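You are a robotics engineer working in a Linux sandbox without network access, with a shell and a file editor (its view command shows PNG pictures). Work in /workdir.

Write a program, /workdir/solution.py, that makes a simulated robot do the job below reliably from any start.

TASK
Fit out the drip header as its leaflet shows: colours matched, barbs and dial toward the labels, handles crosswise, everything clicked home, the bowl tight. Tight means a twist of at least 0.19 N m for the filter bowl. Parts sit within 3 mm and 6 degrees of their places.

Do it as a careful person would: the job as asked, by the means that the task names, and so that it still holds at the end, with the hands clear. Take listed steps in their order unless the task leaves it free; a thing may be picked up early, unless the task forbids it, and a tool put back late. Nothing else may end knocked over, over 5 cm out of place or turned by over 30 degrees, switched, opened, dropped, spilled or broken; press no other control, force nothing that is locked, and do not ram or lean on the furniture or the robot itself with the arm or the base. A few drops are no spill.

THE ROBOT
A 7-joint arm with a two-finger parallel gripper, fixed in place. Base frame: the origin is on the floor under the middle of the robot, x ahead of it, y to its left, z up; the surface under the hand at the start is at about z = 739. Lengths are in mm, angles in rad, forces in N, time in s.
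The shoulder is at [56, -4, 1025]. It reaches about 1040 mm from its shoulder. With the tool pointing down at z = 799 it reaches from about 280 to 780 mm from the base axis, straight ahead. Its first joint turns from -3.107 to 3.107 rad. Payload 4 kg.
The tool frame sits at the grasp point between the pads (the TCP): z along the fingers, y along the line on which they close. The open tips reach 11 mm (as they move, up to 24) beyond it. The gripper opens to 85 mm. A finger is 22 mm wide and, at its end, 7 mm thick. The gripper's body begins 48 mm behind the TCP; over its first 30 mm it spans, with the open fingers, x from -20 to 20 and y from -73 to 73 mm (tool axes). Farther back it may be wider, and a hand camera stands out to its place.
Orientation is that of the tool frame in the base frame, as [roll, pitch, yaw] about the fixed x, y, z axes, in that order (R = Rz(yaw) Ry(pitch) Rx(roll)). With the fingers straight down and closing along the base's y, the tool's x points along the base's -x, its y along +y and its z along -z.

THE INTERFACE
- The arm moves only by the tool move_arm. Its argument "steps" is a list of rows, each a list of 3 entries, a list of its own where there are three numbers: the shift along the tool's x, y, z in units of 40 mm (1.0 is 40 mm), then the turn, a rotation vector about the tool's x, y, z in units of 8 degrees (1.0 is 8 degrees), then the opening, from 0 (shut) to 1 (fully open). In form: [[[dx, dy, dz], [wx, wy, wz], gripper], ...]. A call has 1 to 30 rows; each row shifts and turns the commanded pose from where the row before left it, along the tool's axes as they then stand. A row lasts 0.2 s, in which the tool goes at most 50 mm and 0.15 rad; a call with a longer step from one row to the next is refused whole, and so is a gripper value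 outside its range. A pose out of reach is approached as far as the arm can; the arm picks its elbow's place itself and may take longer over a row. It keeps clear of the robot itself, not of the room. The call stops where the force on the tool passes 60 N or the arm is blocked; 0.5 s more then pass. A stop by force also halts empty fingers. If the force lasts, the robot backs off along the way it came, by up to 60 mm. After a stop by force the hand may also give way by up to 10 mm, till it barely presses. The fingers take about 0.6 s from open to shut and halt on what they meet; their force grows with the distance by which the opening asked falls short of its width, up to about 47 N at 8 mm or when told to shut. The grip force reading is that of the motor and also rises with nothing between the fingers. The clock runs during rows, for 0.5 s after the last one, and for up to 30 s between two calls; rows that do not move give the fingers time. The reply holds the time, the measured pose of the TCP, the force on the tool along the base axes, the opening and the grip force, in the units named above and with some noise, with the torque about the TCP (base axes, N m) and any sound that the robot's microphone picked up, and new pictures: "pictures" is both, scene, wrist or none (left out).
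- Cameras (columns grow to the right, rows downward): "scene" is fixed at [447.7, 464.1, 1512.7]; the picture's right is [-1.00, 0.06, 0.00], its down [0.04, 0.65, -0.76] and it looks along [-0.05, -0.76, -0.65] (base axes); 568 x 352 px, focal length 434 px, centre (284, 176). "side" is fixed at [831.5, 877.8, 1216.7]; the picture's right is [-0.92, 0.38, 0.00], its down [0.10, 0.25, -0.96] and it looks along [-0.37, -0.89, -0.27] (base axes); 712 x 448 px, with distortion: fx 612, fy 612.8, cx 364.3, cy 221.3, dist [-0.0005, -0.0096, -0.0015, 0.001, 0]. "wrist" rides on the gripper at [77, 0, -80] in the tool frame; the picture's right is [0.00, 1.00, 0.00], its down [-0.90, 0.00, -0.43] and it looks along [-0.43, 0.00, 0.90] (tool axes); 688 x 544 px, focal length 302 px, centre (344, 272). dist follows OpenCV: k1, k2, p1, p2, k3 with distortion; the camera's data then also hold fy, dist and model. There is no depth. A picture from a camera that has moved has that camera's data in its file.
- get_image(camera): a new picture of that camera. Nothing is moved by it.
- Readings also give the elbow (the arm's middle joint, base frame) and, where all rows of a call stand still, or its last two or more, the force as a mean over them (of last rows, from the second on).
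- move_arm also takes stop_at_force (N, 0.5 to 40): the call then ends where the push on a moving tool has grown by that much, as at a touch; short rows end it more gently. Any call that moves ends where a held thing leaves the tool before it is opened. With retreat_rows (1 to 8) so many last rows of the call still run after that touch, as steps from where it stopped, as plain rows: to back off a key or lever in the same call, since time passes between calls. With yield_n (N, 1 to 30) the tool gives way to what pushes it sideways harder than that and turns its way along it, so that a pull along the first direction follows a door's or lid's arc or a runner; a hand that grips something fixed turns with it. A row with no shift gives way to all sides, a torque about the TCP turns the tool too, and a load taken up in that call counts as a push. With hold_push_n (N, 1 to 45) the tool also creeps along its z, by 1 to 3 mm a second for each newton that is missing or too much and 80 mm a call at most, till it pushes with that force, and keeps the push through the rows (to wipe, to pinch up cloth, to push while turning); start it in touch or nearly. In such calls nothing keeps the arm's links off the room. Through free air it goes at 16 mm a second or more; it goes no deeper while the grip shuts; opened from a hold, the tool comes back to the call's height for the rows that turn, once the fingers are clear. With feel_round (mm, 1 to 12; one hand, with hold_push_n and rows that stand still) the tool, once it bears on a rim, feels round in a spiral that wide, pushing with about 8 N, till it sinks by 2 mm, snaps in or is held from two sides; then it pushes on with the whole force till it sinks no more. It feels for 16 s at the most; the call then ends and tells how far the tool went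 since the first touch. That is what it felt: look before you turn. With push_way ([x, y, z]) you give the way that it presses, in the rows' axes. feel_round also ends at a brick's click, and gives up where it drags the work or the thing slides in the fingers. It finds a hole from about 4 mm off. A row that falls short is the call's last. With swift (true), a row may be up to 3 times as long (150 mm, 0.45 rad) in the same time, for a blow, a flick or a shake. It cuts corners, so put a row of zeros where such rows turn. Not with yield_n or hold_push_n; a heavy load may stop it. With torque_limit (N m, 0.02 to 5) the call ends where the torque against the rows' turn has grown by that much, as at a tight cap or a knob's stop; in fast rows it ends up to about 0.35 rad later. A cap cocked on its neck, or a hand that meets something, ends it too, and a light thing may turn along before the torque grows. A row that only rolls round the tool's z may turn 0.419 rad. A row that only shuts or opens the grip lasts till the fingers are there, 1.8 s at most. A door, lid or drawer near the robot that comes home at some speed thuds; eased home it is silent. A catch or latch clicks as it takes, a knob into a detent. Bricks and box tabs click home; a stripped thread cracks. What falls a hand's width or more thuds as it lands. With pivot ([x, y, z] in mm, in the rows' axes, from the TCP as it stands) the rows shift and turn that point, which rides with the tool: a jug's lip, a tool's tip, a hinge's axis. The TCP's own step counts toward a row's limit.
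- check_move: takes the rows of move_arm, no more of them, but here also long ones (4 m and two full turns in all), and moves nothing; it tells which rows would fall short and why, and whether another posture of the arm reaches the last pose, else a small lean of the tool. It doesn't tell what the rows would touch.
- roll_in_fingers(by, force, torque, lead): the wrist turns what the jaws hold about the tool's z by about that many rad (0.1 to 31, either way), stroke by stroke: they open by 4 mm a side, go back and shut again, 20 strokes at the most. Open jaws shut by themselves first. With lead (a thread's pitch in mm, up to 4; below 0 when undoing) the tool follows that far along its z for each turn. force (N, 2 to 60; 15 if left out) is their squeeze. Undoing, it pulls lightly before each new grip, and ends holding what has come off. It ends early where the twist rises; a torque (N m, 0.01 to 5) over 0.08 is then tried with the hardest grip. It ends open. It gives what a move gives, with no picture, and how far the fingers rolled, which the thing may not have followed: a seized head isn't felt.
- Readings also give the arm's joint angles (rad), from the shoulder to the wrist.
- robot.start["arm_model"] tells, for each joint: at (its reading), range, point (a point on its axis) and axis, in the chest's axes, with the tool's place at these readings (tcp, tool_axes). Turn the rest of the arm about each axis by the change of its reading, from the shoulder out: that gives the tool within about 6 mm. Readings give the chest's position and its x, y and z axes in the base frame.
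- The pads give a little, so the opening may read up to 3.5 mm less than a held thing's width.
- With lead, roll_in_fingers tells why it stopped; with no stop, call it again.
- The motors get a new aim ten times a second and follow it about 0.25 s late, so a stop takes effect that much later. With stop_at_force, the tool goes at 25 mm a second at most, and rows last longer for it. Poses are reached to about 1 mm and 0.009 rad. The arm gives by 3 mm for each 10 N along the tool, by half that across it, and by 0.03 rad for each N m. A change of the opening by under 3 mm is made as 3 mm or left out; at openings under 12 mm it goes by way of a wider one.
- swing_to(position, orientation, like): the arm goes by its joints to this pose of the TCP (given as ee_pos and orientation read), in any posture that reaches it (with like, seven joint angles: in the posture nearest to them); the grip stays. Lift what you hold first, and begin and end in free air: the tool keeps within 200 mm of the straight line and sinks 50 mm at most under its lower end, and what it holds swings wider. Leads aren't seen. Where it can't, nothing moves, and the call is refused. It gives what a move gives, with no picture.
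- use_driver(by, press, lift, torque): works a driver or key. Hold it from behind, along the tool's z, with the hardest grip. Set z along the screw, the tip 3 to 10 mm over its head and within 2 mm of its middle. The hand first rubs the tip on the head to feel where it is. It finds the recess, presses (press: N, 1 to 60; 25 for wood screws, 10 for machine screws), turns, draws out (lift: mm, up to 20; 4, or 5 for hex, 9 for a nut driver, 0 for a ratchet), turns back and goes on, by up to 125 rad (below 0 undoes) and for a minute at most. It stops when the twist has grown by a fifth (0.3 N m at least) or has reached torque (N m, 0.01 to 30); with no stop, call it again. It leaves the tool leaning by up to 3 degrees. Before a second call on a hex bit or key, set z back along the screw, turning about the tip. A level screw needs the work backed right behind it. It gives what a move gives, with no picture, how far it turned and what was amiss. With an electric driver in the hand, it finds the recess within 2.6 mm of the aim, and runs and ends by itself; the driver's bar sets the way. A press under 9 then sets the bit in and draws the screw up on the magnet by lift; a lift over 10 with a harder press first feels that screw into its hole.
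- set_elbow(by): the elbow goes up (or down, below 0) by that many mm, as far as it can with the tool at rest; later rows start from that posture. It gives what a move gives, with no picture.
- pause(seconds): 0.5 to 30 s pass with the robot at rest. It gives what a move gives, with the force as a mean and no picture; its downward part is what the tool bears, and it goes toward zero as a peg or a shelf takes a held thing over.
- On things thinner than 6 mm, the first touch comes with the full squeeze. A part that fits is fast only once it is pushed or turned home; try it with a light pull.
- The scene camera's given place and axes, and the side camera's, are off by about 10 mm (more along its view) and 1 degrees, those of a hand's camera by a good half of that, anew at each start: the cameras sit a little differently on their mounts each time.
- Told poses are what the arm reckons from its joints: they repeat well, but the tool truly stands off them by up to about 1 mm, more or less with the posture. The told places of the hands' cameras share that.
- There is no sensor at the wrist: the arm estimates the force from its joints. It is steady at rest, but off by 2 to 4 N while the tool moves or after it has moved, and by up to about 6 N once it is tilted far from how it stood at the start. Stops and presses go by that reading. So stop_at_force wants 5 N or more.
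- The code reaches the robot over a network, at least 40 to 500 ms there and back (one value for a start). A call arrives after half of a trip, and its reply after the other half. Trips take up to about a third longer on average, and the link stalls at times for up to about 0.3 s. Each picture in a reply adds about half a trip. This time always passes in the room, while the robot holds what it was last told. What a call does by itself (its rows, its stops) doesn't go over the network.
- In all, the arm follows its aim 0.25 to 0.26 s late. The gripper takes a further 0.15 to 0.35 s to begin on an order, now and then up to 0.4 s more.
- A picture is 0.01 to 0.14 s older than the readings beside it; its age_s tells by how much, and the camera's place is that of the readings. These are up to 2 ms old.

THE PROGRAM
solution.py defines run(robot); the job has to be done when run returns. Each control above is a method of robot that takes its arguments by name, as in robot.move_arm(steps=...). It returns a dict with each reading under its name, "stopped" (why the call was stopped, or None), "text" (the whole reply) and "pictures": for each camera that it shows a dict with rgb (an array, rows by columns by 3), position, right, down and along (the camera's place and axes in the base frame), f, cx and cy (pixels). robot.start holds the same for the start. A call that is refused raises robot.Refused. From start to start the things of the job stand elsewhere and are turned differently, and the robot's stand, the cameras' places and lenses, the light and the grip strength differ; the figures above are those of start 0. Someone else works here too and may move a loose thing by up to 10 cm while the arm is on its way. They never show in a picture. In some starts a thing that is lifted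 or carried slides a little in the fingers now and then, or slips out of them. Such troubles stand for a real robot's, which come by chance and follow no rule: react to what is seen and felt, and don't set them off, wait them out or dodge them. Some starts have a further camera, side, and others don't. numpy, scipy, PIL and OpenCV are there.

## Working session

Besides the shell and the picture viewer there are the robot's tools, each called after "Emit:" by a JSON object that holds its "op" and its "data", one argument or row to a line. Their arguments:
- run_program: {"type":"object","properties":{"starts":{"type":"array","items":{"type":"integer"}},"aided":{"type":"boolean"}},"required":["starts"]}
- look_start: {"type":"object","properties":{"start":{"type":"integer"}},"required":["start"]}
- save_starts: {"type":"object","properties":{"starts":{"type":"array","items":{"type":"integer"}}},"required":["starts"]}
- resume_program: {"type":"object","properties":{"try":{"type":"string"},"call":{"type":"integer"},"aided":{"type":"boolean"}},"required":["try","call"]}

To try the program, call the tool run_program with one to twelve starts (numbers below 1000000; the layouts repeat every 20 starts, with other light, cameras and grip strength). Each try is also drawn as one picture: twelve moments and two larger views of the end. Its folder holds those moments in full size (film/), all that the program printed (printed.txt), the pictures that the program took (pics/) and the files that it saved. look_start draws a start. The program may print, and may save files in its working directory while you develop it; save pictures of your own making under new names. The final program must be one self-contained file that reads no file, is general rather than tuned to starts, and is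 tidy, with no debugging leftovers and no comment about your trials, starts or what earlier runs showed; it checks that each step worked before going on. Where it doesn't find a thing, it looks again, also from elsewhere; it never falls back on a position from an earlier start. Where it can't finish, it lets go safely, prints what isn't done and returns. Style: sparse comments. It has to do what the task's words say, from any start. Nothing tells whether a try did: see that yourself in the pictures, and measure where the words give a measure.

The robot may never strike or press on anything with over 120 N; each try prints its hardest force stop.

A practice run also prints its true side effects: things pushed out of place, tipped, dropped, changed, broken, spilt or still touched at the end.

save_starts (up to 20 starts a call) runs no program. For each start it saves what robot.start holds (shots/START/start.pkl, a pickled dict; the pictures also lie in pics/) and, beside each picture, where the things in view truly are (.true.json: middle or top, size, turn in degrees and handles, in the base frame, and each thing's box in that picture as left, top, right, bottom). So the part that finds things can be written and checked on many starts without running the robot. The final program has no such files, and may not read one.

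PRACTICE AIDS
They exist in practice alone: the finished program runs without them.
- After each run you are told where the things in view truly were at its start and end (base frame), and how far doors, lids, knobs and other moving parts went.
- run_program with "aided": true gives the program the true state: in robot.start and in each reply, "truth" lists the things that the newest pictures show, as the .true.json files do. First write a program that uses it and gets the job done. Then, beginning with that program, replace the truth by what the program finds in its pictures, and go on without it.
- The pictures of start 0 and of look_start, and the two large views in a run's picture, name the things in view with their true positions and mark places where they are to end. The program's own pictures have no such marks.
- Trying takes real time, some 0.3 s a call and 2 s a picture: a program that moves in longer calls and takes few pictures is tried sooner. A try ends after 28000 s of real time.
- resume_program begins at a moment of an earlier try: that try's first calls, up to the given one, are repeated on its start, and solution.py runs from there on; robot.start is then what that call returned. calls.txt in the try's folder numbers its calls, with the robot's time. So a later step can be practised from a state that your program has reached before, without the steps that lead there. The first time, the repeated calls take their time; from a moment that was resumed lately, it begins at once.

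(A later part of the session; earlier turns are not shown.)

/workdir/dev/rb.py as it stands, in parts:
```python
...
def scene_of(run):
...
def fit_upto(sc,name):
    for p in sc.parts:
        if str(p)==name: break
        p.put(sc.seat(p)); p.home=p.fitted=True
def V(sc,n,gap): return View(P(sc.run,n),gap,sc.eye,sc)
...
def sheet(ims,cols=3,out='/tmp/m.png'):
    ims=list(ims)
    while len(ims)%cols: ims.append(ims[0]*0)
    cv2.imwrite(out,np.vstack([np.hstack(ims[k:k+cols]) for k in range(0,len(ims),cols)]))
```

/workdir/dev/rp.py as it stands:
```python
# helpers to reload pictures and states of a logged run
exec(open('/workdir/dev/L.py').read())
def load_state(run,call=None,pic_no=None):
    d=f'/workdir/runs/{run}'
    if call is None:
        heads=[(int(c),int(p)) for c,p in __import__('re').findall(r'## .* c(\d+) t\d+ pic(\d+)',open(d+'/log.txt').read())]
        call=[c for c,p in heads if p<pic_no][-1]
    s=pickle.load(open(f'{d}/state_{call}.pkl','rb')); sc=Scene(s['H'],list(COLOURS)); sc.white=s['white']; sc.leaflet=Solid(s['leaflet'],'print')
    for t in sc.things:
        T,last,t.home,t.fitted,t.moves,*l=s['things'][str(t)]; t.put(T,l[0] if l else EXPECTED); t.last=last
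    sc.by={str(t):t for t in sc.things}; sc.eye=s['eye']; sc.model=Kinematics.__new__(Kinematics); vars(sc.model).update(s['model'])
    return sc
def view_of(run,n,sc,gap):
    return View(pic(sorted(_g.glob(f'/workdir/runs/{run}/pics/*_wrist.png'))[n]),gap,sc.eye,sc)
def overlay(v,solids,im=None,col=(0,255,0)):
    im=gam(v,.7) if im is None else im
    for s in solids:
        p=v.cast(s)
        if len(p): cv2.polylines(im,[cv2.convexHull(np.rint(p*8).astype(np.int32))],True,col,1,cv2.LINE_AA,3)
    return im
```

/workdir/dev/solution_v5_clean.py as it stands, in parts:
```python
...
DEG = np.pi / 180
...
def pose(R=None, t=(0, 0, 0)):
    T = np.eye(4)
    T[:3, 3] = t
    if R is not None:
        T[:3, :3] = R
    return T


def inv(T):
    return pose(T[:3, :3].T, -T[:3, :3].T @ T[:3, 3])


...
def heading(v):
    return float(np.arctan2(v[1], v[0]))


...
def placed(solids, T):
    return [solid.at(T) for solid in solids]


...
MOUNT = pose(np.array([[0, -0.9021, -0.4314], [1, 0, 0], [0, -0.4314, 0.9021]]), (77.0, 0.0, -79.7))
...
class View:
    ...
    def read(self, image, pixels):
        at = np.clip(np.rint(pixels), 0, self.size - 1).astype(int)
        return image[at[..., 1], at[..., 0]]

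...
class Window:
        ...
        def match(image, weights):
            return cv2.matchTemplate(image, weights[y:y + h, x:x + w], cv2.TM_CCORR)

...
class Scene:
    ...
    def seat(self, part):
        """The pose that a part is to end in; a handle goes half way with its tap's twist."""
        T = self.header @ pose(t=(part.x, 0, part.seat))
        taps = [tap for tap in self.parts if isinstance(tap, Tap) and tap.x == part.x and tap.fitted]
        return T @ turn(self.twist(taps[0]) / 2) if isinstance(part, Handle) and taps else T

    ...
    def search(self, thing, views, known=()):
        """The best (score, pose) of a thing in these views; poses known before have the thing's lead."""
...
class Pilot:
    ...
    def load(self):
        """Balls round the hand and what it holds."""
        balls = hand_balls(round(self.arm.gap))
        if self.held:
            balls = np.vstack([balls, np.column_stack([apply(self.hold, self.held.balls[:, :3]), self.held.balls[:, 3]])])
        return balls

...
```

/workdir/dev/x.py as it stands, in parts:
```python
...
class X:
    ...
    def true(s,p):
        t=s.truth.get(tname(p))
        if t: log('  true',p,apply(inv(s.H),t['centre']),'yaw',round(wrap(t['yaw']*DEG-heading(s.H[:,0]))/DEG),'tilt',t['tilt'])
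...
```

View /tmp/m.png

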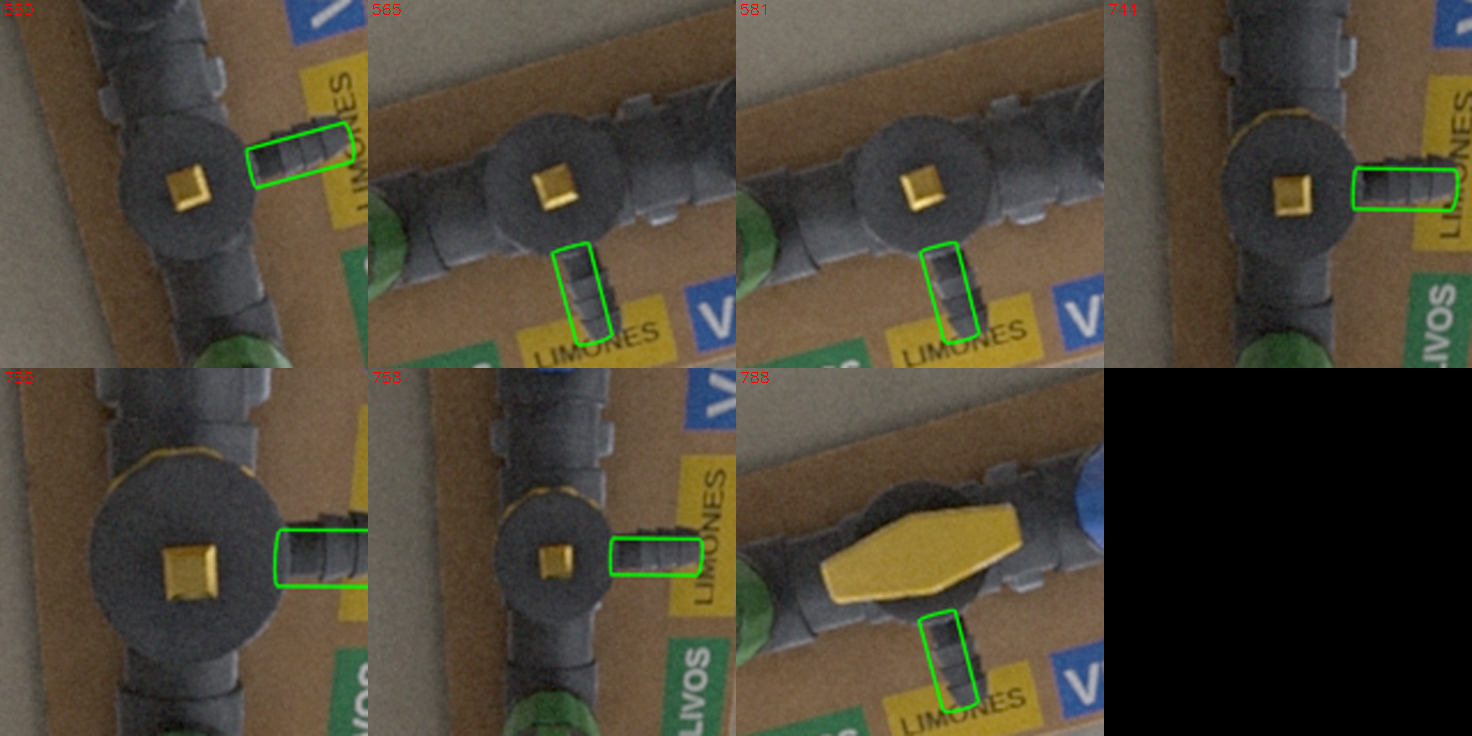

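```bash
cd /workdir && cat > /tmp/a.py <<'E'
exec(open('/workdir/dev/rb.py').read())
run='023_start82'; sc=scene_of(run); fit_upto(sc,'yellow tap'); t=sc.by['yellow tap']; ims=[]
for n in (532,545,560,576):
    v=V(sc,n,85); F=inv(sc.header)@v.tool; print(n,heading(F[:3,1])/DEG, F[:3,3], F[:3,2])
    o=overlay(v,placed(t.body,sc.seat(t) if n>532 else v.tool@inv(V(sc,545,85).tool)@sc.seat(t)));  ims.append(cv2.resize(o[200:470,220:470],None,fx=1.5,fy=1.5,interpolation=cv2.INTER_CUBIC))
sheet(ims,4)
E
OMP_NUM_THREADS=1 python3 /tmp/a.py; sed -n 495,570p runs/023_start82/calls.txt | awk '{printf "%s:%s:%s  ", $1,$2,substr($4,1,1)}'; echo; grep -h -B8 -A8 SQUARE runs/02[12]_start*/log.txt | grep -A4 SQUARE | grep -v "^--" | cut -c1-170 | head -70
```

```text
532 -150.07872012715418 [260.14  -0.41 152.7 ] [-0.   -0.01 -1.  ]
545 -150.3470664806142 [260.07   1.8   93.3 ] [-0.   -0.01 -1.  ]
560 -29.961960242354383 [260.21   0.44  98.93] [-0.  0. -1.]
576 -0.22177509501429513 [260.61  -0.4  104.54] [-0.    0.01 -1.  ]
495:867.6:m  496:867.7:g  497:869.2:m  498:870.4:m  499:870.6:g  500:873.5:m  501:873.6:g  502:881.4:s  503:882.4:m  504:884.4:m  505:885.3:m  506:886.1:m  507:886.9:m  508:888.9:m  509:889.7:m  510:890.9:m  511:891.0:g  512:892.6:m  513:893.8:m  514:894.0:g  515:896.1:m  516:896.2:g  517:901.0:m  518:902.1:m  519:904.2:m  520:905.0:m  521:905.8:m  522:906.7:m  523:908.4:m  524:909.2:m  525:910.5:m  526:910.6:g  527:912.1:m  528:913.4:m  529:913.5:g  530:915.5:m  531:915.6:g  532:924.1:s  533:924.2:g  534:926.0:m  535:928.2:m  536:929.1:m  537:929.2:g  538:930.2:m  539:931.6:m  540:931.8:g  541:933.1:m  542:934.4:m  543:945.3:s  544:946.3:m  545:946.4:g  546:948.3:m  547:951.7:m  548:953.6:m  549:955.0:m  550:956.2:m  551:957.7:m  552:962.7:m  553:963.7:m  554:963.9:g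  555:965.1:m  556:967.4:m  557:968.2:m  558:968.3:g  559:970.4:m  560:970.5:g  561:971.9:m  562:973.1:m  563:976.1:s  564:976.2:g  565:978.0:m  566:979.2:m  567:980.1:m  568:980.9:m  569:984.6:m  570:986.4:m  
  SQUARE 3.2
  measure pic86 0.88 [324.1  -0.9  58.4] rv[-0.1  0.  -0.5] [err [ 0.1  0.5 -1.2] true [323.9 -12.   90.2] yaw -0 tilt 0]
## blue tap c477 t852 pic86 cpu53
    c484 t864 ('stop_at_force', 7) tcp [323.7  -0.5 135.7] F [-1.  2. -1.] gap 13.6 stopped in row 15: the force on the tool changed by as much as was asked; the commande
    c485 t866 ('hold_push_n', 34) tcp [323.5  -0.9 134.2] F [-4.  7. 34.] gap 14.0 heard: snap
  SQUARE -4.1
  measure pic73 0.85 [260.7   0.5  58.6] rv[-0.   0.1 -0.4] [err [-0.4 -0.2 -1.1] true [261.1 -10.   90.2] yaw -0 tilt 0]
## yellow tap c424 t681 pic73 cpu57
    c430 t693 ('stop_at_force', 7) tcp [260.9   0.9 136.3] F [-1.  2.  2.] gap 14.0 stopped in row 14: the force on the tool changed by as much as was asked; the commande
    c431 t694 ('hold_push_n', 34) tcp [260.8   0.2 135.4] F [-3.  5. 34.] gap 14.0 heard: snap
  SQUARE 5.3
    c377 t712 ('torque_limit', 0.5) tcp [195.8  -1.1  88.2] F [-3. -2.  1.] gap 33.9 stopped in row 1: the torque grew by the amount asked; the commanded pose is now the 
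  measure pic68 0.87 [196.1  -0.2  57.6] rv[-0.1 -0.  -5.1] [err [-0.  -0.6 -0.7] true [195.2 -10.1  88.9] yaw -6 tilt 0]
  -> green tap home True fitted False
## green tap c384 t720 pic68 cpu58
  SQUARE 5.1
  measure pic71 0.86 [196.1  -0.3  57.5] rv[-0.2  0.1 -5.1] [err [ 0.1 -0.7 -0.8] true [195.2 -10.1  88.9] yaw -6 tilt 0]
  -> green tap home True fitted False
## green tap c396 t739 pic71 cpu61
  plan green tap F1.2 0/0 w34 tcp[ 0.   0.  30.5] open52 up1.00 cpu0.3
  SQUARE 5.1
    c403 t751 ('torque_limit', 0.5) tcp [196.   -0.2  87.8] F [-2. -1.  1.] gap 33.9 stopped in row 1: the torque grew by the amount asked; the commanded pose is now the 
  measure pic74 0.86 [196.1  -0.3  57.5] rv[-0.3  0.  -5.1] [err [-0.  -0.7 -0.8] true [195.2 -10.1  88.9] yaw -6 tilt 0]
  -> green tap home True fitted False
## green tap c410 t759 pic74 cpu63
  SQUARE 5.7
  measure pic93 0.83 [196.1  -0.2  57.6] rv[-0.2 -0.  -5.8] [err [ 0.2 -1.3 -1. ] true [194.8  -9.5  89.1] yaw -6 tilt 0]
  -> green tap home True fitted False
## green tap c490 t954 pic93 cpu73
  plan green tap F1.5 0/0 w34 tcp[ 0.   0.  40.5] open52 up1.00 cpu0.4
  SQUARE 5.8
  measure pic96 0.83 [196.   -0.2  57.5] rv[-0.2  0.  -5.4] [err [ 0.2 -1.2 -1.1] true [194.8  -9.5  89.1] yaw -6 tilt 0]
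  -> green tap home True fitted False
## green tap c502 t974 pic96 cpu75
  plan green tap F1.5 0/0 w34 tcp[ 0.   0.  40.5] open52 up1.00 cpu0.3
  SQUARE 5.4
  measure pic99 0.83 [196.2  -0.3  57.5] rv[-0.2  0.  -5.5] [err [ 0.3 -1.4 -1.1] true [194.8  -9.5  89.1] yaw -6 tilt 0]
  -> green tap home True fitted False
## green tap c514 t993 pic99 cpu76
  plan green tap F1.5 0/0 w34 tcp[ 0.   0.  40.5] open52 up1.00 cpu0.3
  SQUARE -5.3
  measure pic55 0.83 [132.6  -0.6  58.8] rv[-0.   0.   0.5] [err [ 0.8  0.3 -0.7] true [131.9 -11.6  90. ] yaw 0 tilt 0]
## red tap c326 t592 pic55 cpu43
    c330 t601 ('stop_at_force', 7) tcp [132.5   0.1 135.6] F [ 0. -1.  1.] gap 13.7 stopped in row 14: the force on the tool changed by as much as was asked; the commande
    c331 t603 ('hold_push_n', 34) tcp [132.1  -0.5 134.3] F [-1.  1. 33.] gap 14.1 heard: snap
```

View /tmp/m.png

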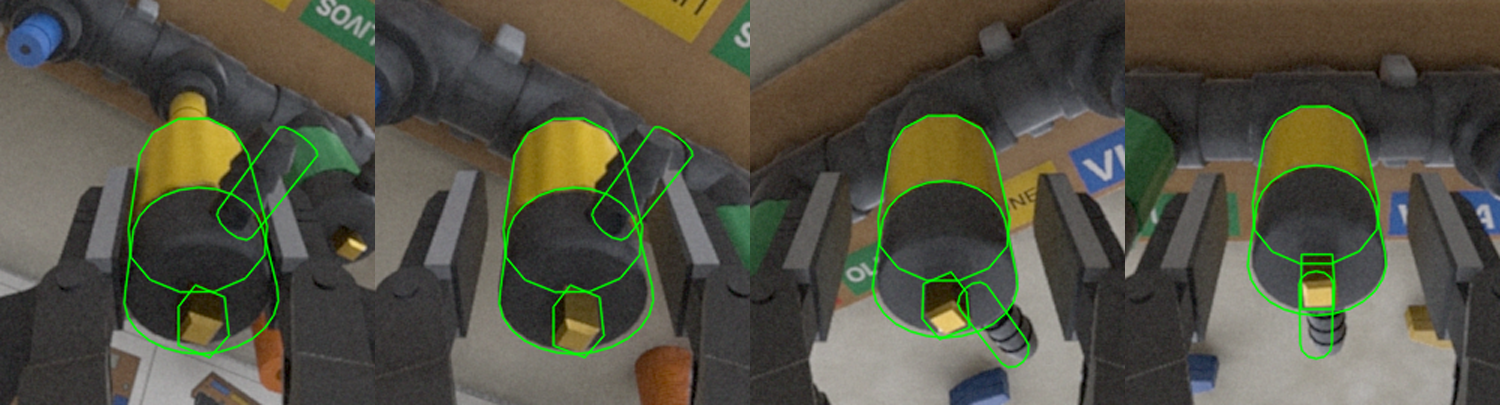

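```bash
cd /workdir && f=$(grep -l "SQUARE 5.8" runs/02[12]_start*/log.txt); echo $f; awk '/^## green tap/{p=1} /^## (red|yellow|blue) |^## green [ch]/{p=0} p' $f | sed 's/true \[[^]]*\]//; s/the force on the tool changed.*/touch/; s/the commanded.*//' | cut -c1-150 | sed -n 8,100p; cat dev/yaws.py; python3 dev/yaws.py 021 | tail -12;  python3 dev/yaws.py 022 | tail -12
```

```text
runs/022_start68/log.txt
  let go 73.2
## green tap c405 t789 pic75 cpu62
  plan green tap s8.6 17/15 w34 tcp[-18.7  10.4  19.8] open52 up0.01 cpu1.3
  hover pic76 moved [ 0.4  0.5 -0.4] apart 1.0 score 0.82 [err [ 0.5 -0.8 -1. ]  yaw 129 tilt 90] 
  down pic77 moved [ 0.4  0.  -0.1] apart 0.7 score 0.75 [err [ 0.9 -0.9 -1. ]  yaw 129 tilt 90] 
  picked gap 33.8 edges 272
  hold pic79 SLID [4. 0. 0.] [0. 0. 0.] [err [ 0.  -1.2 -0.9]  yaw 56 tilt 89]
    c420 t826 ('stop_at_force', 7) foot [ 295.5 -171.1   16.7] F [-0.  2.  2.] gap 33.8 stopped in row 14: touch
  let go -0.6
## green tap c423 t831 pic79 cpu65
  plan green tap s4.2 45/45 w34 tcp[-11.9   3.4  29.4] open52 up0.00 cpu0.4
  hover pic80 moved [-0.  -0.8 -1.1] apart 2.0 score 0.76 [err [ 0.6 -1.1 -0.8]  yaw 60 tilt 90] 
  down pic81 moved [ 0.1  0.1 -0.1] apart 1.6 score 0.79 [err [ 0.6 -0.9 -1.4]  yaw 60 tilt 90] 
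  picked gap 33.1 edges 294
  hold pic83  [err [-0.5 -0.1 -0.4]  yaw -152 tilt 1]
  let go 0.0
## green tap c444 t873 pic83 cpu67
  plan green tap F1.2 0/0 w34 tcp[ 0.   0.  40.5] open52 up1.00 cpu0.5
  hover pic84 moved [ 0.7 -0.1 -0. ] apart 0.7 score 0.75 [err [-0.4 -0.4  0.5]  yaw -152 tilt 0] 
  down pic85 moved [-0.1 -0.1 -0.1] apart 0.3 score 0.76 [err [-0.6 -0.6  0.4]  yaw -152 tilt 0] 
  picked gap 33.4 edges 275
  hold pic87  [err [ 1.2 -0.2 -1.2]  yaw -5 tilt 1]
  in foot 58.5
    c466 t916 ('hold_push_n', 20) foot [196.    1.1  58.5] F [-3.  2. 20.] gap 33.4 
    c467 t918 ('hold_push_n', 30) foot [196.2   1.3  56.8] F [-3.  3. 27.] gap 33.4 heard: snap
    c468 t920 ('hold_push_n', 5) foot [196.3   1.2  56.8] F [-0.  2.  6.] gap 33.4 
  let go -2.2
  measure pic90 0.86 [196.2  -0.1  57.3] rv[-0.1  0.  -5.7] [err [ 0.3 -1.2 -1.3]  yaw -6 tilt 0]
  -> green tap home True fitted False
## green tap c475 t929 pic90 cpu70
  plan green tap F1.5 0/0 w34 tcp[ 0.   0.  40.5] open52 up1.00 cpu0.6
  SQUARE 5.7
  measure pic93 0.83 [196.1  -0.2  57.6] rv[-0.2 -0.  -5.8] [err [ 0.2 -1.3 -1. ]  yaw -6 tilt 0]
  -> green tap home True fitted False
## green tap c490 t954 pic93 cpu73
  plan green tap F1.5 0/0 w34 tcp[ 0.   0.  40.5] open52 up1.00 cpu0.4
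  SQUARE 5.8
  measure pic96 0.83 [196.   -0.2  57.5] rv[-0.2  0.  -5.4] [err [ 0.2 -1.2 -1.1]  yaw -6 tilt 0]
  -> green tap home True fitted False
## green tap c502 t974 pic96 cpu75
  plan green tap F1.5 0/0 w34 tcp[ 0.   0.  40.5] open52 up1.00 cpu0.3
  SQUARE 5.4
  measure pic99 0.83 [196.2  -0.3  57.5] rv[-0.2  0.  -5.5] [err [ 0.3 -1.4 -1.1]  yaw -6 tilt 0]
  -> green tap home True fitted False
## green tap c514 t993 pic99 cpu76
  plan green tap F1.5 0/0 w34 tcp[ 0.   0.  40.5] open52 up1.00 cpu0.3
  hover pic100 moved [ 0.   0.2 -0.3] apart 0.4 score 0.78 [err [ 0.3 -1.3 -1.4]  yaw -6 tilt 0] 
  down pic101 moved [-0.1 -0.3  0.1] apart 0.4 score 0.80 [err [ 0.3 -1.6 -1.3]  yaw -6 tilt 0] 
    c524 t1010 foot [196.4  -1.5  77.1] F [-2.  2. -1.] gap 33.8 heard: pop
  picked gap 33.8 edges 282
  hold pic103  [err [-0.6 -1.5 -1.2]  yaw -1 tilt 0]
  in foot 58.2
    c531 t1022 ('hold_push_n', 20) foot [196.2   0.2  58.2] F [-3.  2. 21.] gap 33.8 
    c532 t1024 ('hold_push_n', 30) foot [196.1   0.3  55.5] F [-5.  4. 28.] gap 33.8 heard: snap
    c533 t1026 ('hold_push_n', 5) foot [196.1   0.1  55.5] F [-3.  2.  6.] gap 33.8 
  let go -3.5
  measure pic106 0.82 [196.1  -0.2  57.4] rv[-0.  -0.  -0.7] [err [ 0.1 -1.4 -1.2]  yaw -1 tilt 0]
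  -> green tap home True fitted True
import re,glob,sys,numpy as np
for kind in ('tap','handle','gauge'):
    H,M=[],[]
    for f in sorted(sum((glob.glob(f'/workdir/runs/{r}_start*/log.txt') for r in sys.argv[1:]),[])):
        for b in open(f).read().split('## ')[1:]:
            if not re.match(rf'(\w+ )?{kind} c',b): continue
            per=180 if kind=='handle' else 360; w=lambda a:(a+per/2)%per-per/2
            if re.search(r'plan .* F\d',b):
                m=re.search(r'hold pic(\d+).*yaw (\S+) tilt (\d+)',b)
                if m: H.append((w(float(m.group(2))),f.split('/')[-2],m.group(1)))
            for m in re.finditer(r'measure pic(\d+) (\S+) .*rv\[(.*?)\].*yaw (\S+) tilt (\d+)',b):
                if float(m.group(2))>.4 and int(m.group(5))<5: M.append((w(float(m.group(3).split()[2])-float(m.group(4))),f.split('/')[-2],m.group(1)))
    print(kind,'carried',len(H),np.round(np.std([h[0] for h in H]),1),[h for h in H if abs(h[0])>3])
    print(kind,'measure',len(M),np.round(np.std([h[0] for h in M]),1),[(round(h[0],1),*h[1:]) for h in M if abs(h[0])>2])
tap carried 24 0.6 []
tap measure 30 0.6 []
handle carried 24 0.7 []
handle measure 24 0.4 []
gauge carried 7 63.0 [(-180.0, '021_start58', '130')]
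gauge measure 11 51.5 [(179.3, '021_start58', '133'), (2.1, '021_start61', '112')]
tap carried 35 1.2 [(-5.0, '022_start68', '87')]
tap measure 56 0.6 []
handle carried 32 0.6 []
handle measure 32 0.6 []
gauge carried 8 0.3 []
gauge measure 10 0.8 []
```

```bash
cd /workdir
for r in 012 013 021 022; do for d in runs/${r}_start*; do awk -v d=${d#runs/} '/^## /{p=$2} p=="gauge" && /plan/{pl=$3" "$4" "$5} p=="gauge" && /  down/{dn=$0; sub(/.*\[err/,"",dn); sub(/true.*yaw/,"",dn)} p=="gauge" && /hold pic/{s=$0; sub(/true \[[^]]*\]/,"",s); print d,pl,s,"| down",dn}' $d/log.txt; done; done | sed 's/  */ /g' | grep -v " s8\.\| [0-9]/[0-9] w45" | cut -c1-190
```

```text
012_start12 s7.0 1/7 w22 hold pic149 score 0.52 SLID [-0.1 0. 2.5] [ 0. -2.9 -0. ] [err [-1.7 0.6 1.7] yaw -174 tilt 67] | down [ 0.5 -0.2 -2. ] -54 tilt 75] 
012_start12 F2.3 60/8 w22 hold pic153 score 0.50 [err [-1.1 0.6 -0.2] yaw 0 tilt 1] | down [-0.8 0.6 -1.3] -180 tilt 75] 
012_start12 F0.5 1/0 w22 hold pic160 score 0.66 [err [ 0.6 0.9 -1.3] yaw 0 tilt 0] | down [ 0. -0.3 -1.3] -1 tilt 0] 
012_start2 s7.1 58/38 w45 hold pic163 score 0.40 [err [-0.4 -0.9 -0.8] yaw 43 tilt 4] | down [-0.3 -0.1 -1.1] 84 tilt 90] 
012_start2 s4.5 31/37 w22 hold pic171 score 0.48 [err [-1.2 0.3 -0.5] yaw 15 tilt 67] | down [ 0.1 -0.1 -0.4] -100 tilt 135] 
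012_start2 F2.2 60/8 w22 hold pic178 score 0.30 SLID [-0.5 0. -3. ] [0. 0. 0.] [err [18.3 -0.1 9.4] yaw 0 tilt 27] | down [-0.5 0.4 -1.1] 15 tilt 75] 
012_start2 F2.2 60/8 w22 hold pic179 score 0.34 SLID [-3.2 0. -0.9] [-0. 1.4 -0. ] [err [15.8 0.4 7.5] yaw 0 tilt 28] | down [-0.5 0.4 -1.1] 15 tilt 75] 
012_start2 F2.2 60/8 w22 hold pic180 score 0.29 SLID [-0.9 0. -3.8] [-0. 5.7 -0. ] [err [20.4 1.2 8.5] yaw 2 tilt 20] | down [-0.5 0.4 -1.1] 15 tilt 75] 
012_start2 F2.2 60/8 w22 hold pic181 score 0.29 SLID [-1.9 0. -3.4] [-0. 2.9 -0. ] [err [18.7 1.2 8.5] yaw 2 tilt 20] | down [-0.5 0.4 -1.1] 15 tilt 75] 
012_start2 F2.2 60/8 w22 hold pic182 score 0.28 SLID [-6. 0. -1.] [0. 0. 0.] [err [-0.7 0.1 14.7] yaw 0 tilt 86] | down [-0.5 0.4 -1.1] 15 tilt 75] 
012_start2 F2.8 59/15 w22 hold pic189 score 0.48 [err [-1.1 0.9 -0.2] yaw 1 tilt 2] | down [ 0.1 -0.2 -1.8] 2 tilt 75] 
012_start4 s6.7 60/30 w45 hold pic150 score 0.46 [err [-1.1 -1.2 1.2] yaw -30 tilt 1] | down [-0.5 -0.6 -1.4] -30 tilt 90] 
012_start4 s6.6 45/45 w45 hold pic157 score 0.46 [err [-2.3 1.9 -0.2] yaw -70 tilt 88] | down [-0.2 -0.5 -2.3] -122 tilt 165] 
012_start4 s6.7 60/30 w45 hold pic164 score 0.39 [err [-0.5 -0.8 0.3] yaw -29 tilt 2] | down [-0.5 -0.3 -1.3] -70 tilt 90] 
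012_start4 F0.5 0/0 w22 hold pic170 score 0.31 SLID [ 2.5 0. 13. ] [-0. -2.9 -0. ] [err [-2.1 -0.3 2.6] yaw 0 tilt 1] | down [ 0.2 0.4 -1.4] -29 tilt 0] 
012_start4 s6.7 60/30 w45 hold pic183 score 0.44 SLID [-1.4 0. 0.1] [0. 1.4 0. ] [err [ 0.7 -0.1 0.4] yaw -45 tilt 5] | down [-0.7 0.5 0.1] 126 tilt 90] 
012_start4 s6.7 60/30 w45 hold pic184 score 0.33 SLID [-1.9 0. -3. ] [0. 7.2 0. ] [err [ 1.6 -1.5 1.5] yaw -46 tilt 15] | down [-0.7 0.5 0.1] 126 tilt 90] 
012_start4 s6.7 60/30 w45 hold pic185 score 0.31 SLID [-2.3 0. -2.4] [0. 8.6 0. ] [err [ 2. -1.3 0.9] yaw -45 tilt 14] | down [-0.7 0.5 0.1] 126 tilt 90] 
012_start4 s6.6 52/38 w45 hold pic192 score 0.68 [err [-0.3 -0.4 1. ] yaw -43 tilt 1] | down [-0.9 0.1 0.5] 107 tilt 90] 
012_start4 F0.5 0/0 w22 hold pic198 score 0.31 SLID [-0.5 0. 6. ] [ 0. 2.9 -0. ] [err [-0.3 -0.3 -1.4] yaw 0 tilt 1] | down [ 0.2 -0.2 -0.7] -42 tilt 0] 
012_start8 s6.2 23/52 w22 hold pic136 score 0.42 [err [-2.1 -0.6 -0.8] yaw -30 tilt 3] | down [-0.3 -0.7 -1.9] -80 tilt 75] 
012_start8 F0.5 0/0 w22 hold pic145 score 0.46 [err [ 0.9 -0.9 -1.4] yaw 1 tilt 1] | down [ 0.9 -0.5 -1.3] -31 tilt 0] 
013_start51 s6.8 50/38 w45 hold pic149 [err [ 0.1 0.2 -0.7] yaw 89 tilt 5] | down [ 0.9 -0.1 0.2] 81 tilt 90] 
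013_start51 F0.6 0/0 w22 hold pic155 [err [-1. 0.5 -1.2] yaw 0 tilt 0] | down [-0.1 -0.6 -0.8] 90 tilt 0] 
013_start55 s6.8 52/38 w45 hold pic145 [err [1.1 1.4 0.5] yaw 90 tilt 1] | down [-0.9 1.3 -0.9] -90 tilt 90] 
013_start55 F0.6 0/0 w22 hold pic151 [err [-0.6 1.1 -0.9] yaw 1 tilt 0] | down [ 0.3 0.3 -0.7] 91 tilt 0] 
013_start56 s6.9 60/30 w45 hold pic132 SLID [-1. 0. 0.] [0. 0. 0.] [err [-1.5 -1.3 1.1] yaw -76 tilt 4] | down [ 1.1 -0.1 -1. ] 75 tilt 90] 
013_start56 F0.6 0/0 w22 hold pic138 [err [ 1.5 -1.1 -0.8] yaw -0 tilt 1] | down [-0.6 -1.4 -0.1] -76 tilt 0] 
013_start57 s7.9 38/52 w45 hold pic109 [err [ 1. -0.3 -0.1] yaw -45 tilt 2] | down [ 0.1 -1. -0.4] 157 tilt 90] 
013_start57 F0.5 0/0 w22 hold pic115 [err [ 2. -0.2 -0.1] yaw -0 tilt 1] | down [ 0.6 -1.6 0.1] -46 tilt 0] 
013_start59 s6.7 60/30 w45 hold pic113 [err [ 0.5 -0.1 0.9] yaw 75 tilt 1] | down [-0.2 0.1 -0.9] -30 tilt 90] 
013_start59 F0.6 0/0 w22 hold pic119 [err [-0.6 0.3 -1.3] yaw 0 tilt 0] | down [-0.1 -0.5 -1.1] 75 tilt 0] 
021_start58 s6.9 59/30 w45 hold pic116 [err [-0.5 -0.7 -0.7] yaw -70 tilt 2] | down [ 0.9 0.6 -1.1] -46 tilt 90] 
021_start58 F0.6 0/0 w22 hold pic123 UNSEEN [err [ 1.8 -0.3 -0.5] yaw -0 tilt 0] | down [ 0.6 -0.6 -1. ] -69 tilt 0] 
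021_start58 F2.8 60/15 w22 hold pic130 [err [-0.7 -0.5 -1.9] yaw 180 tilt 1] | down [ 0.3 0.4 -1.8] -150 tilt 75] 
021_start60 s6.3 46/52 w22 hold pic126 [err [-0.6 -0. -0. ] yaw -134 tilt 66] | down [ 0.7 0.3 -0.7] 101 tilt 165] 
021_start60 F3.9 50/23 w22 hold pic131 [err [-0.6 -0.7 -1. ] yaw -0 tilt 1] | down [-0. -0.1 -1.6] -134 tilt 75] 
021_start61 s7.7 36/52 w45 hold pic109 [err [ 0.9 -0.2 -0.7] yaw 89 tilt 1] | down [-0.7 0.3 -0.2] 174 tilt 90] 
021_start61 F0.5 0/0 w22 hold pic116 [err [-1.9 -0.8 -1.4] yaw -0 tilt 0] | down [-0.7 -1.1 -1.1] 89 tilt 0] 
021_start62 s7.0 58/38 w45 hold pic125 [err [0.6 0.1 0.6] yaw 44 tilt 1] | down [ 0.5 -0.1 -1.2] 84 tilt 90] 
021_start62 F0.6 0/0 w22 hold pic132 [err [ 0.9 0.3 -1. ] yaw 1 tilt 0] | down [-0.2 -0.5 -0.9] 44 tilt 0] 
021_start63 s6.7 52/38 w45 hold pic128 [err [ 0.3 0.2 -0.4] yaw 90 tilt 1] | down [ 0.2 0.7 -0.7] -75 tilt 90] 
021_start63 F0.6 0/0 w22 hold pic135 [err [ 0.8 0.5 -1.8] yaw -0 tilt 0] | down [ 0.1 0.1 -1.2] 90 tilt 0] 
021_start64 s6.7 60/30 w45 hold pic149 [err [ 0.6 -0.5 0.5] yaw 60 tilt 1] | down [-0.4 -0.8 -1.3] -30 tilt 90] 
021_start64 F0.7 0/0 w22 hold pic156 [err [-1.1 -0.3 -1.1] yaw -0 tilt 0] | down [-0.3 -0.4 -1.3] 60 tilt 0] 
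022_start65 s7.2 58/30 w45 hold pic122 [err [ 1.1 -0.6 -0.7] yaw 89 tilt 1] | down [-0. 1. -1.5] 74 tilt 90] 
022_start65 F0.6 0/0 w22 hold pic130 [err [-1.3 -0. -1. ] yaw -0 tilt 0] | down [ 0.5 -1. -1.1] 89 tilt 0] 
022_start66 s6.5 60/30 w45 hold pic126 [err [ 1.3 -0.5 0.1] yaw 60 tilt 1] | down [ 1.8 -0.1 -0.7] 30 tilt 90] 
022_start66 F0.6 0/0 w22 hold pic134 [err [-0.1 0.7 -0.8] yaw 0 tilt 0] | down [-0.3 -0.2 -0.7] 60 tilt 0] 
022_start67 s6.9 51/38 w45 hold pic162 [err [1.1 0.4 0.7] yaw 92 tilt 1] | down [-0.2 0.3 -1.1] 90 tilt 90] 
022_start67 F0.6 0/0 w22 hold pic170 [err [ 0.1 -0.1 -0.6] yaw -0 tilt 1] | down [ 0.1 -0.7 -0.5] 93 tilt 0] 
022_start68 s6.6 60/30 w45 hold pic147 [err [ 0.5 -1. 0.8] yaw 44 tilt 1] | down [-0.5 -0.4 -0.9] -60 tilt 90] 
022_start68 F0.6 0/0 w22 hold pic155 [err [-0.6 -0.1 -1. ] yaw 0 tilt 0] | down [ 0.2 -0.6 -0.8] 44 tilt 0] 
022_start69 s7.4 58/38 w45 hold pic138 [err [1.8 1.1 0.1] yaw 121 tilt 2] | down [ 0.4 0.4 -1. ] 41 tilt 90] 
022_start69 F0.6 0/0 w22 hold pic146 [err [1.4 0.9 0.3] yaw 0 tilt 0] | down [1.4 1.3 0.3] 121 tilt 0] 
022_start70 s6.8 60/30 w45 hold pic126 [err [-1.5 -0.9 1.9] yaw -75 tilt 1] | down [-0.9 -1.1 -1. ] 1 tilt 90] 
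022_start70 F0.7 0/0 w22 hold pic134 [err [ 0.2 -0.2 -1.3] yaw 0 tilt 0] | down [-0.7 -1.3 -0.6] -75 tilt 0] 
022_start71 s7.0 54/38 w45 hold pic118 [err [ 1.6 0. -0.2] yaw 89 tilt 1] | down [ 1.3 -1.3 -1.1] 81 tilt 90] 
022_start71 F0.6 0/0 w22 hold pic126 [err [-1.5 -1.1 -2.7] yaw 1 tilt 1] | down [ 0.3 -1.4 -0.8] 88 tilt 0] 
022_start72 s7.0 1/7 w22 hold pic126 [err [-1. 0.3 -1.4] yaw -175 tilt 70] | down [ 1.7 -0.7 -1.3] -54 tilt 75] 
022_start72 F2.3 60/8 w22 hold pic130 [err [-0.2 0. 1.2] yaw 0 tilt 2] | down [ 1.9 1.2 -0.8] -180 tilt 75] 
```

```bash
cd /workdir && python3 - <<'E'
import json,glob
d=json.load(open('shots/0/pics/000_wrist.true.json'))
for t in (d if isinstance(d,list) else d.get('things',d)):
    if 'gauge' in str(t): print(t)
E
cat > /tmp/a.py <<'E'
exec(open('/workdir/dev/rb.py').read())
import re
for d in sorted(_g.glob('/workdir/runs/02[12]_start*')+_g.glob('/workdir/runs/013_start*')):
    run=d.split('/')[-1]
    for b in open(d+'/log.txt').read().split('## ')[1:]:
        if not b.startswith('gauge') or ' w45 ' not in b or 'picked gap' not in b: continue
        call=int(re.match(r'gauge c(\d+)',b).group(1)); sc=load_state(run,call); g=sc.by['gauge']
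        n=int(re.search(r'down pic(\d+)',b).group(1)); gap=re.search(r'picked gap (\S+)',b).group(1); h=re.search(r'hold pic(\d+).*tilt (\d+)',b)
        j=json.load(open(sorted(_g.glob(d+'/pics/*_wrist.json'),key=lambda f:int(os.path.basename(f).split('_')[0]))[n]))
        T=pose(np.column_stack([j['right'],j['down'],j['along']]),j['position'])@inv(MOUNT); y=g.pose[:3,:3].T@T[:3,1]
        print(run,'closing angle %.0f'%(np.arcsin(y[2])/DEG),'gap',gap,'tilt',h and h.group(2),'FEEL' if 'feel_round' in b else 'in' if '  in foot' in b else '')
E
OMP_NUM_THREADS=1 python3 /tmp/a.py; grep -h "gauge" runs/0{09,11,12,13,21,22}_start*/log.txt runs/009*/printed.txt 2>/dev/null | grep -o "tilt [0-9]*\]" | sort | uniq -c | sort -k3 -n | tr '\n' ' '; for r in 011 012 013 021 022; do for d in runs/${r}_start*; do awk '/^## /{p=$2} p=="gauge" && /  (down|hover)/{print $NF}' $d/log.txt; done; done | sort -n | uniq -c | tr '\n' ' '
```

```text
{'name': 'pressure gauge', 'centre': [369.0, -170.0, 773.0], 'size': [45.0, 22.0, 70.0], 'yaw': -34.0, 'tilt': 165, 'foot_top_z': [733.0, 812.0], 'box': [452, 191, 502, 233]}
013_start51 closing angle 1 gap 44.7 tilt 5 FEEL
013_start55 closing angle 24 gap 44.8 tilt 91 
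013_start55 closing angle -1 gap 44.8 tilt 1 FEEL
013_start56 closing angle 26 gap 44.7 tilt 90 
013_start56 closing angle 0 gap 44.7 tilt 4 FEEL
013_start57 closing angle -1 gap 44.9 tilt 2 in
013_start59 closing angle -25 gap 44.9 tilt 91 
013_start59 closing angle -1 gap 44.9 tilt 1 FEEL
021_start58 closing angle -1 gap 45.0 tilt 2 FEEL
021_start61 closing angle -1 gap 44.9 tilt 1 in
021_start62 closing angle 25 gap 44.7 tilt 1 in
021_start63 closing angle -25 gap 44.8 tilt 91 
021_start63 closing angle -0 gap 44.8 tilt 1 in
021_start64 closing angle 25 gap 44.9 tilt 89 
021_start64 closing angle 0 gap 44.9 tilt 1 FEEL
022_start65 closing angle 1 gap 44.8 tilt 1 FEEL
022_start66 closing angle 26 gap 44.9 tilt 90 
022_start66 closing angle 1 gap 44.9 tilt 1 FEEL
022_start67 closing angle 2 gap 44.7 tilt 1 FEEL
022_start68 closing angle 25 gap 44.8 tilt 90 
022_start68 closing angle 0 gap 44.8 tilt 1 in
022_start69 closing angle -25 gap 44.8 tilt 2 FEEL
022_start70 closing angle 26 gap 44.8 tilt 88 
022_start70 closing angle -0 gap 44.8 tilt 1 in
022_start71 closing angle -0 gap 44.8 tilt 1 in
      3 tilt 0]       4 tilt 75]       4 tilt 90]       1 tilt 135]       1 tilt 165]      52 0]       1 REPLAN      28 75]      86 90]       2 135]       6 165] 
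```

```bash
cd /workdir; ls; ls src dev; wc -l src/*.py
```

```text
dev
pics
runs
shots
solution.py
src
src_v1
src_v2
src_v3
src_v4
src_v5
start0
state_0.pkl
dev:
L.py
blk.py
build.py
cal004.pkl
cal004b.pkl
cal_0.pkl
cal_10.pkl
cal_13.pkl
cal_14.pkl
cal_21.pkl
cal_22.pkl
cal_23.pkl
cal_24.pkl
cal_27.pkl
cal_28.pkl
cal_29.pkl
cal_30.pkl
cal_31.pkl
cal_32.pkl
cal_35.pkl
cal_36.pkl
cal_37.pkl
cal_38.pkl
cal_39.pkl
cal_5.pkl
cal_6.pkl
carts.py
data.py
dims.py
drop_0.pkl
drop_13.pkl
drop_14.pkl
drop_5.pkl
drops.py
ds.py
ev.py
ev.sh
fake.py
h_data.py
h_drop.py
h_log.py
h_resume.py
h_run.py
h_short.py
h_survey.py
h_x1.py
hdr0.py
hdr1.py
hdr2.py
holds.py
lg.sh
masks.py
mc.py
mcs.sh
mcv.py
mkpairs.py
mkscene.py
mont.py
pairs.py
pairs_011.pkl
pairs_012.pkl
pp.py
pushes.py
rb.py
rp.py
scene_0.pkl
scene_10.pkl
scene_13.pkl
scene_14.pkl
scene_21.pkl
scene_22.pkl
scene_23.pkl
scene_24.pkl
scene_27.pkl
scene_28.pkl
scene_29.pkl
scene_30.pkl
scene_31.pkl
scene_32.pkl
scene_35.pkl
scene_36.pkl
scene_37.pkl
scene_38.pkl
scene_39.pkl
scene_5.pkl
scene_6.pkl
show.py
sim.py
solution_v5_clean.py
t_cal.py
t_dial.py
t_dial2.py
t_scene.py
t_wide.py
t_yaw.py
u.py
why.py
x.py
yaws.py

src:
00_base.py
10_arm.py
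12_move.py
15_solid.py
16_hand.py
20_view.py
25_fit.py
30_header.py
35_parts.py
40_scene.py
45_slide.py
50_grasp.py
55_pilot.py
60_survey.py
65_plan.py
70_job.py
    96 src/00_base.py
    83 src/10_arm.py
    63 src/12_move.py
    50 src/15_solid.py
    56 src/16_hand.py
   159 src/20_view.py
   113 src/25_fit.py
   114 src/30_header.py
   233 src/35_parts.py
   343 src/40_scene.py
    52 src/45_slide.py
    79 src/50_grasp.py
   113 src/55_pilot.py
    96 src/60_survey.py
   179 src/65_plan.py
   431 src/70_job.py
  2260 total
```

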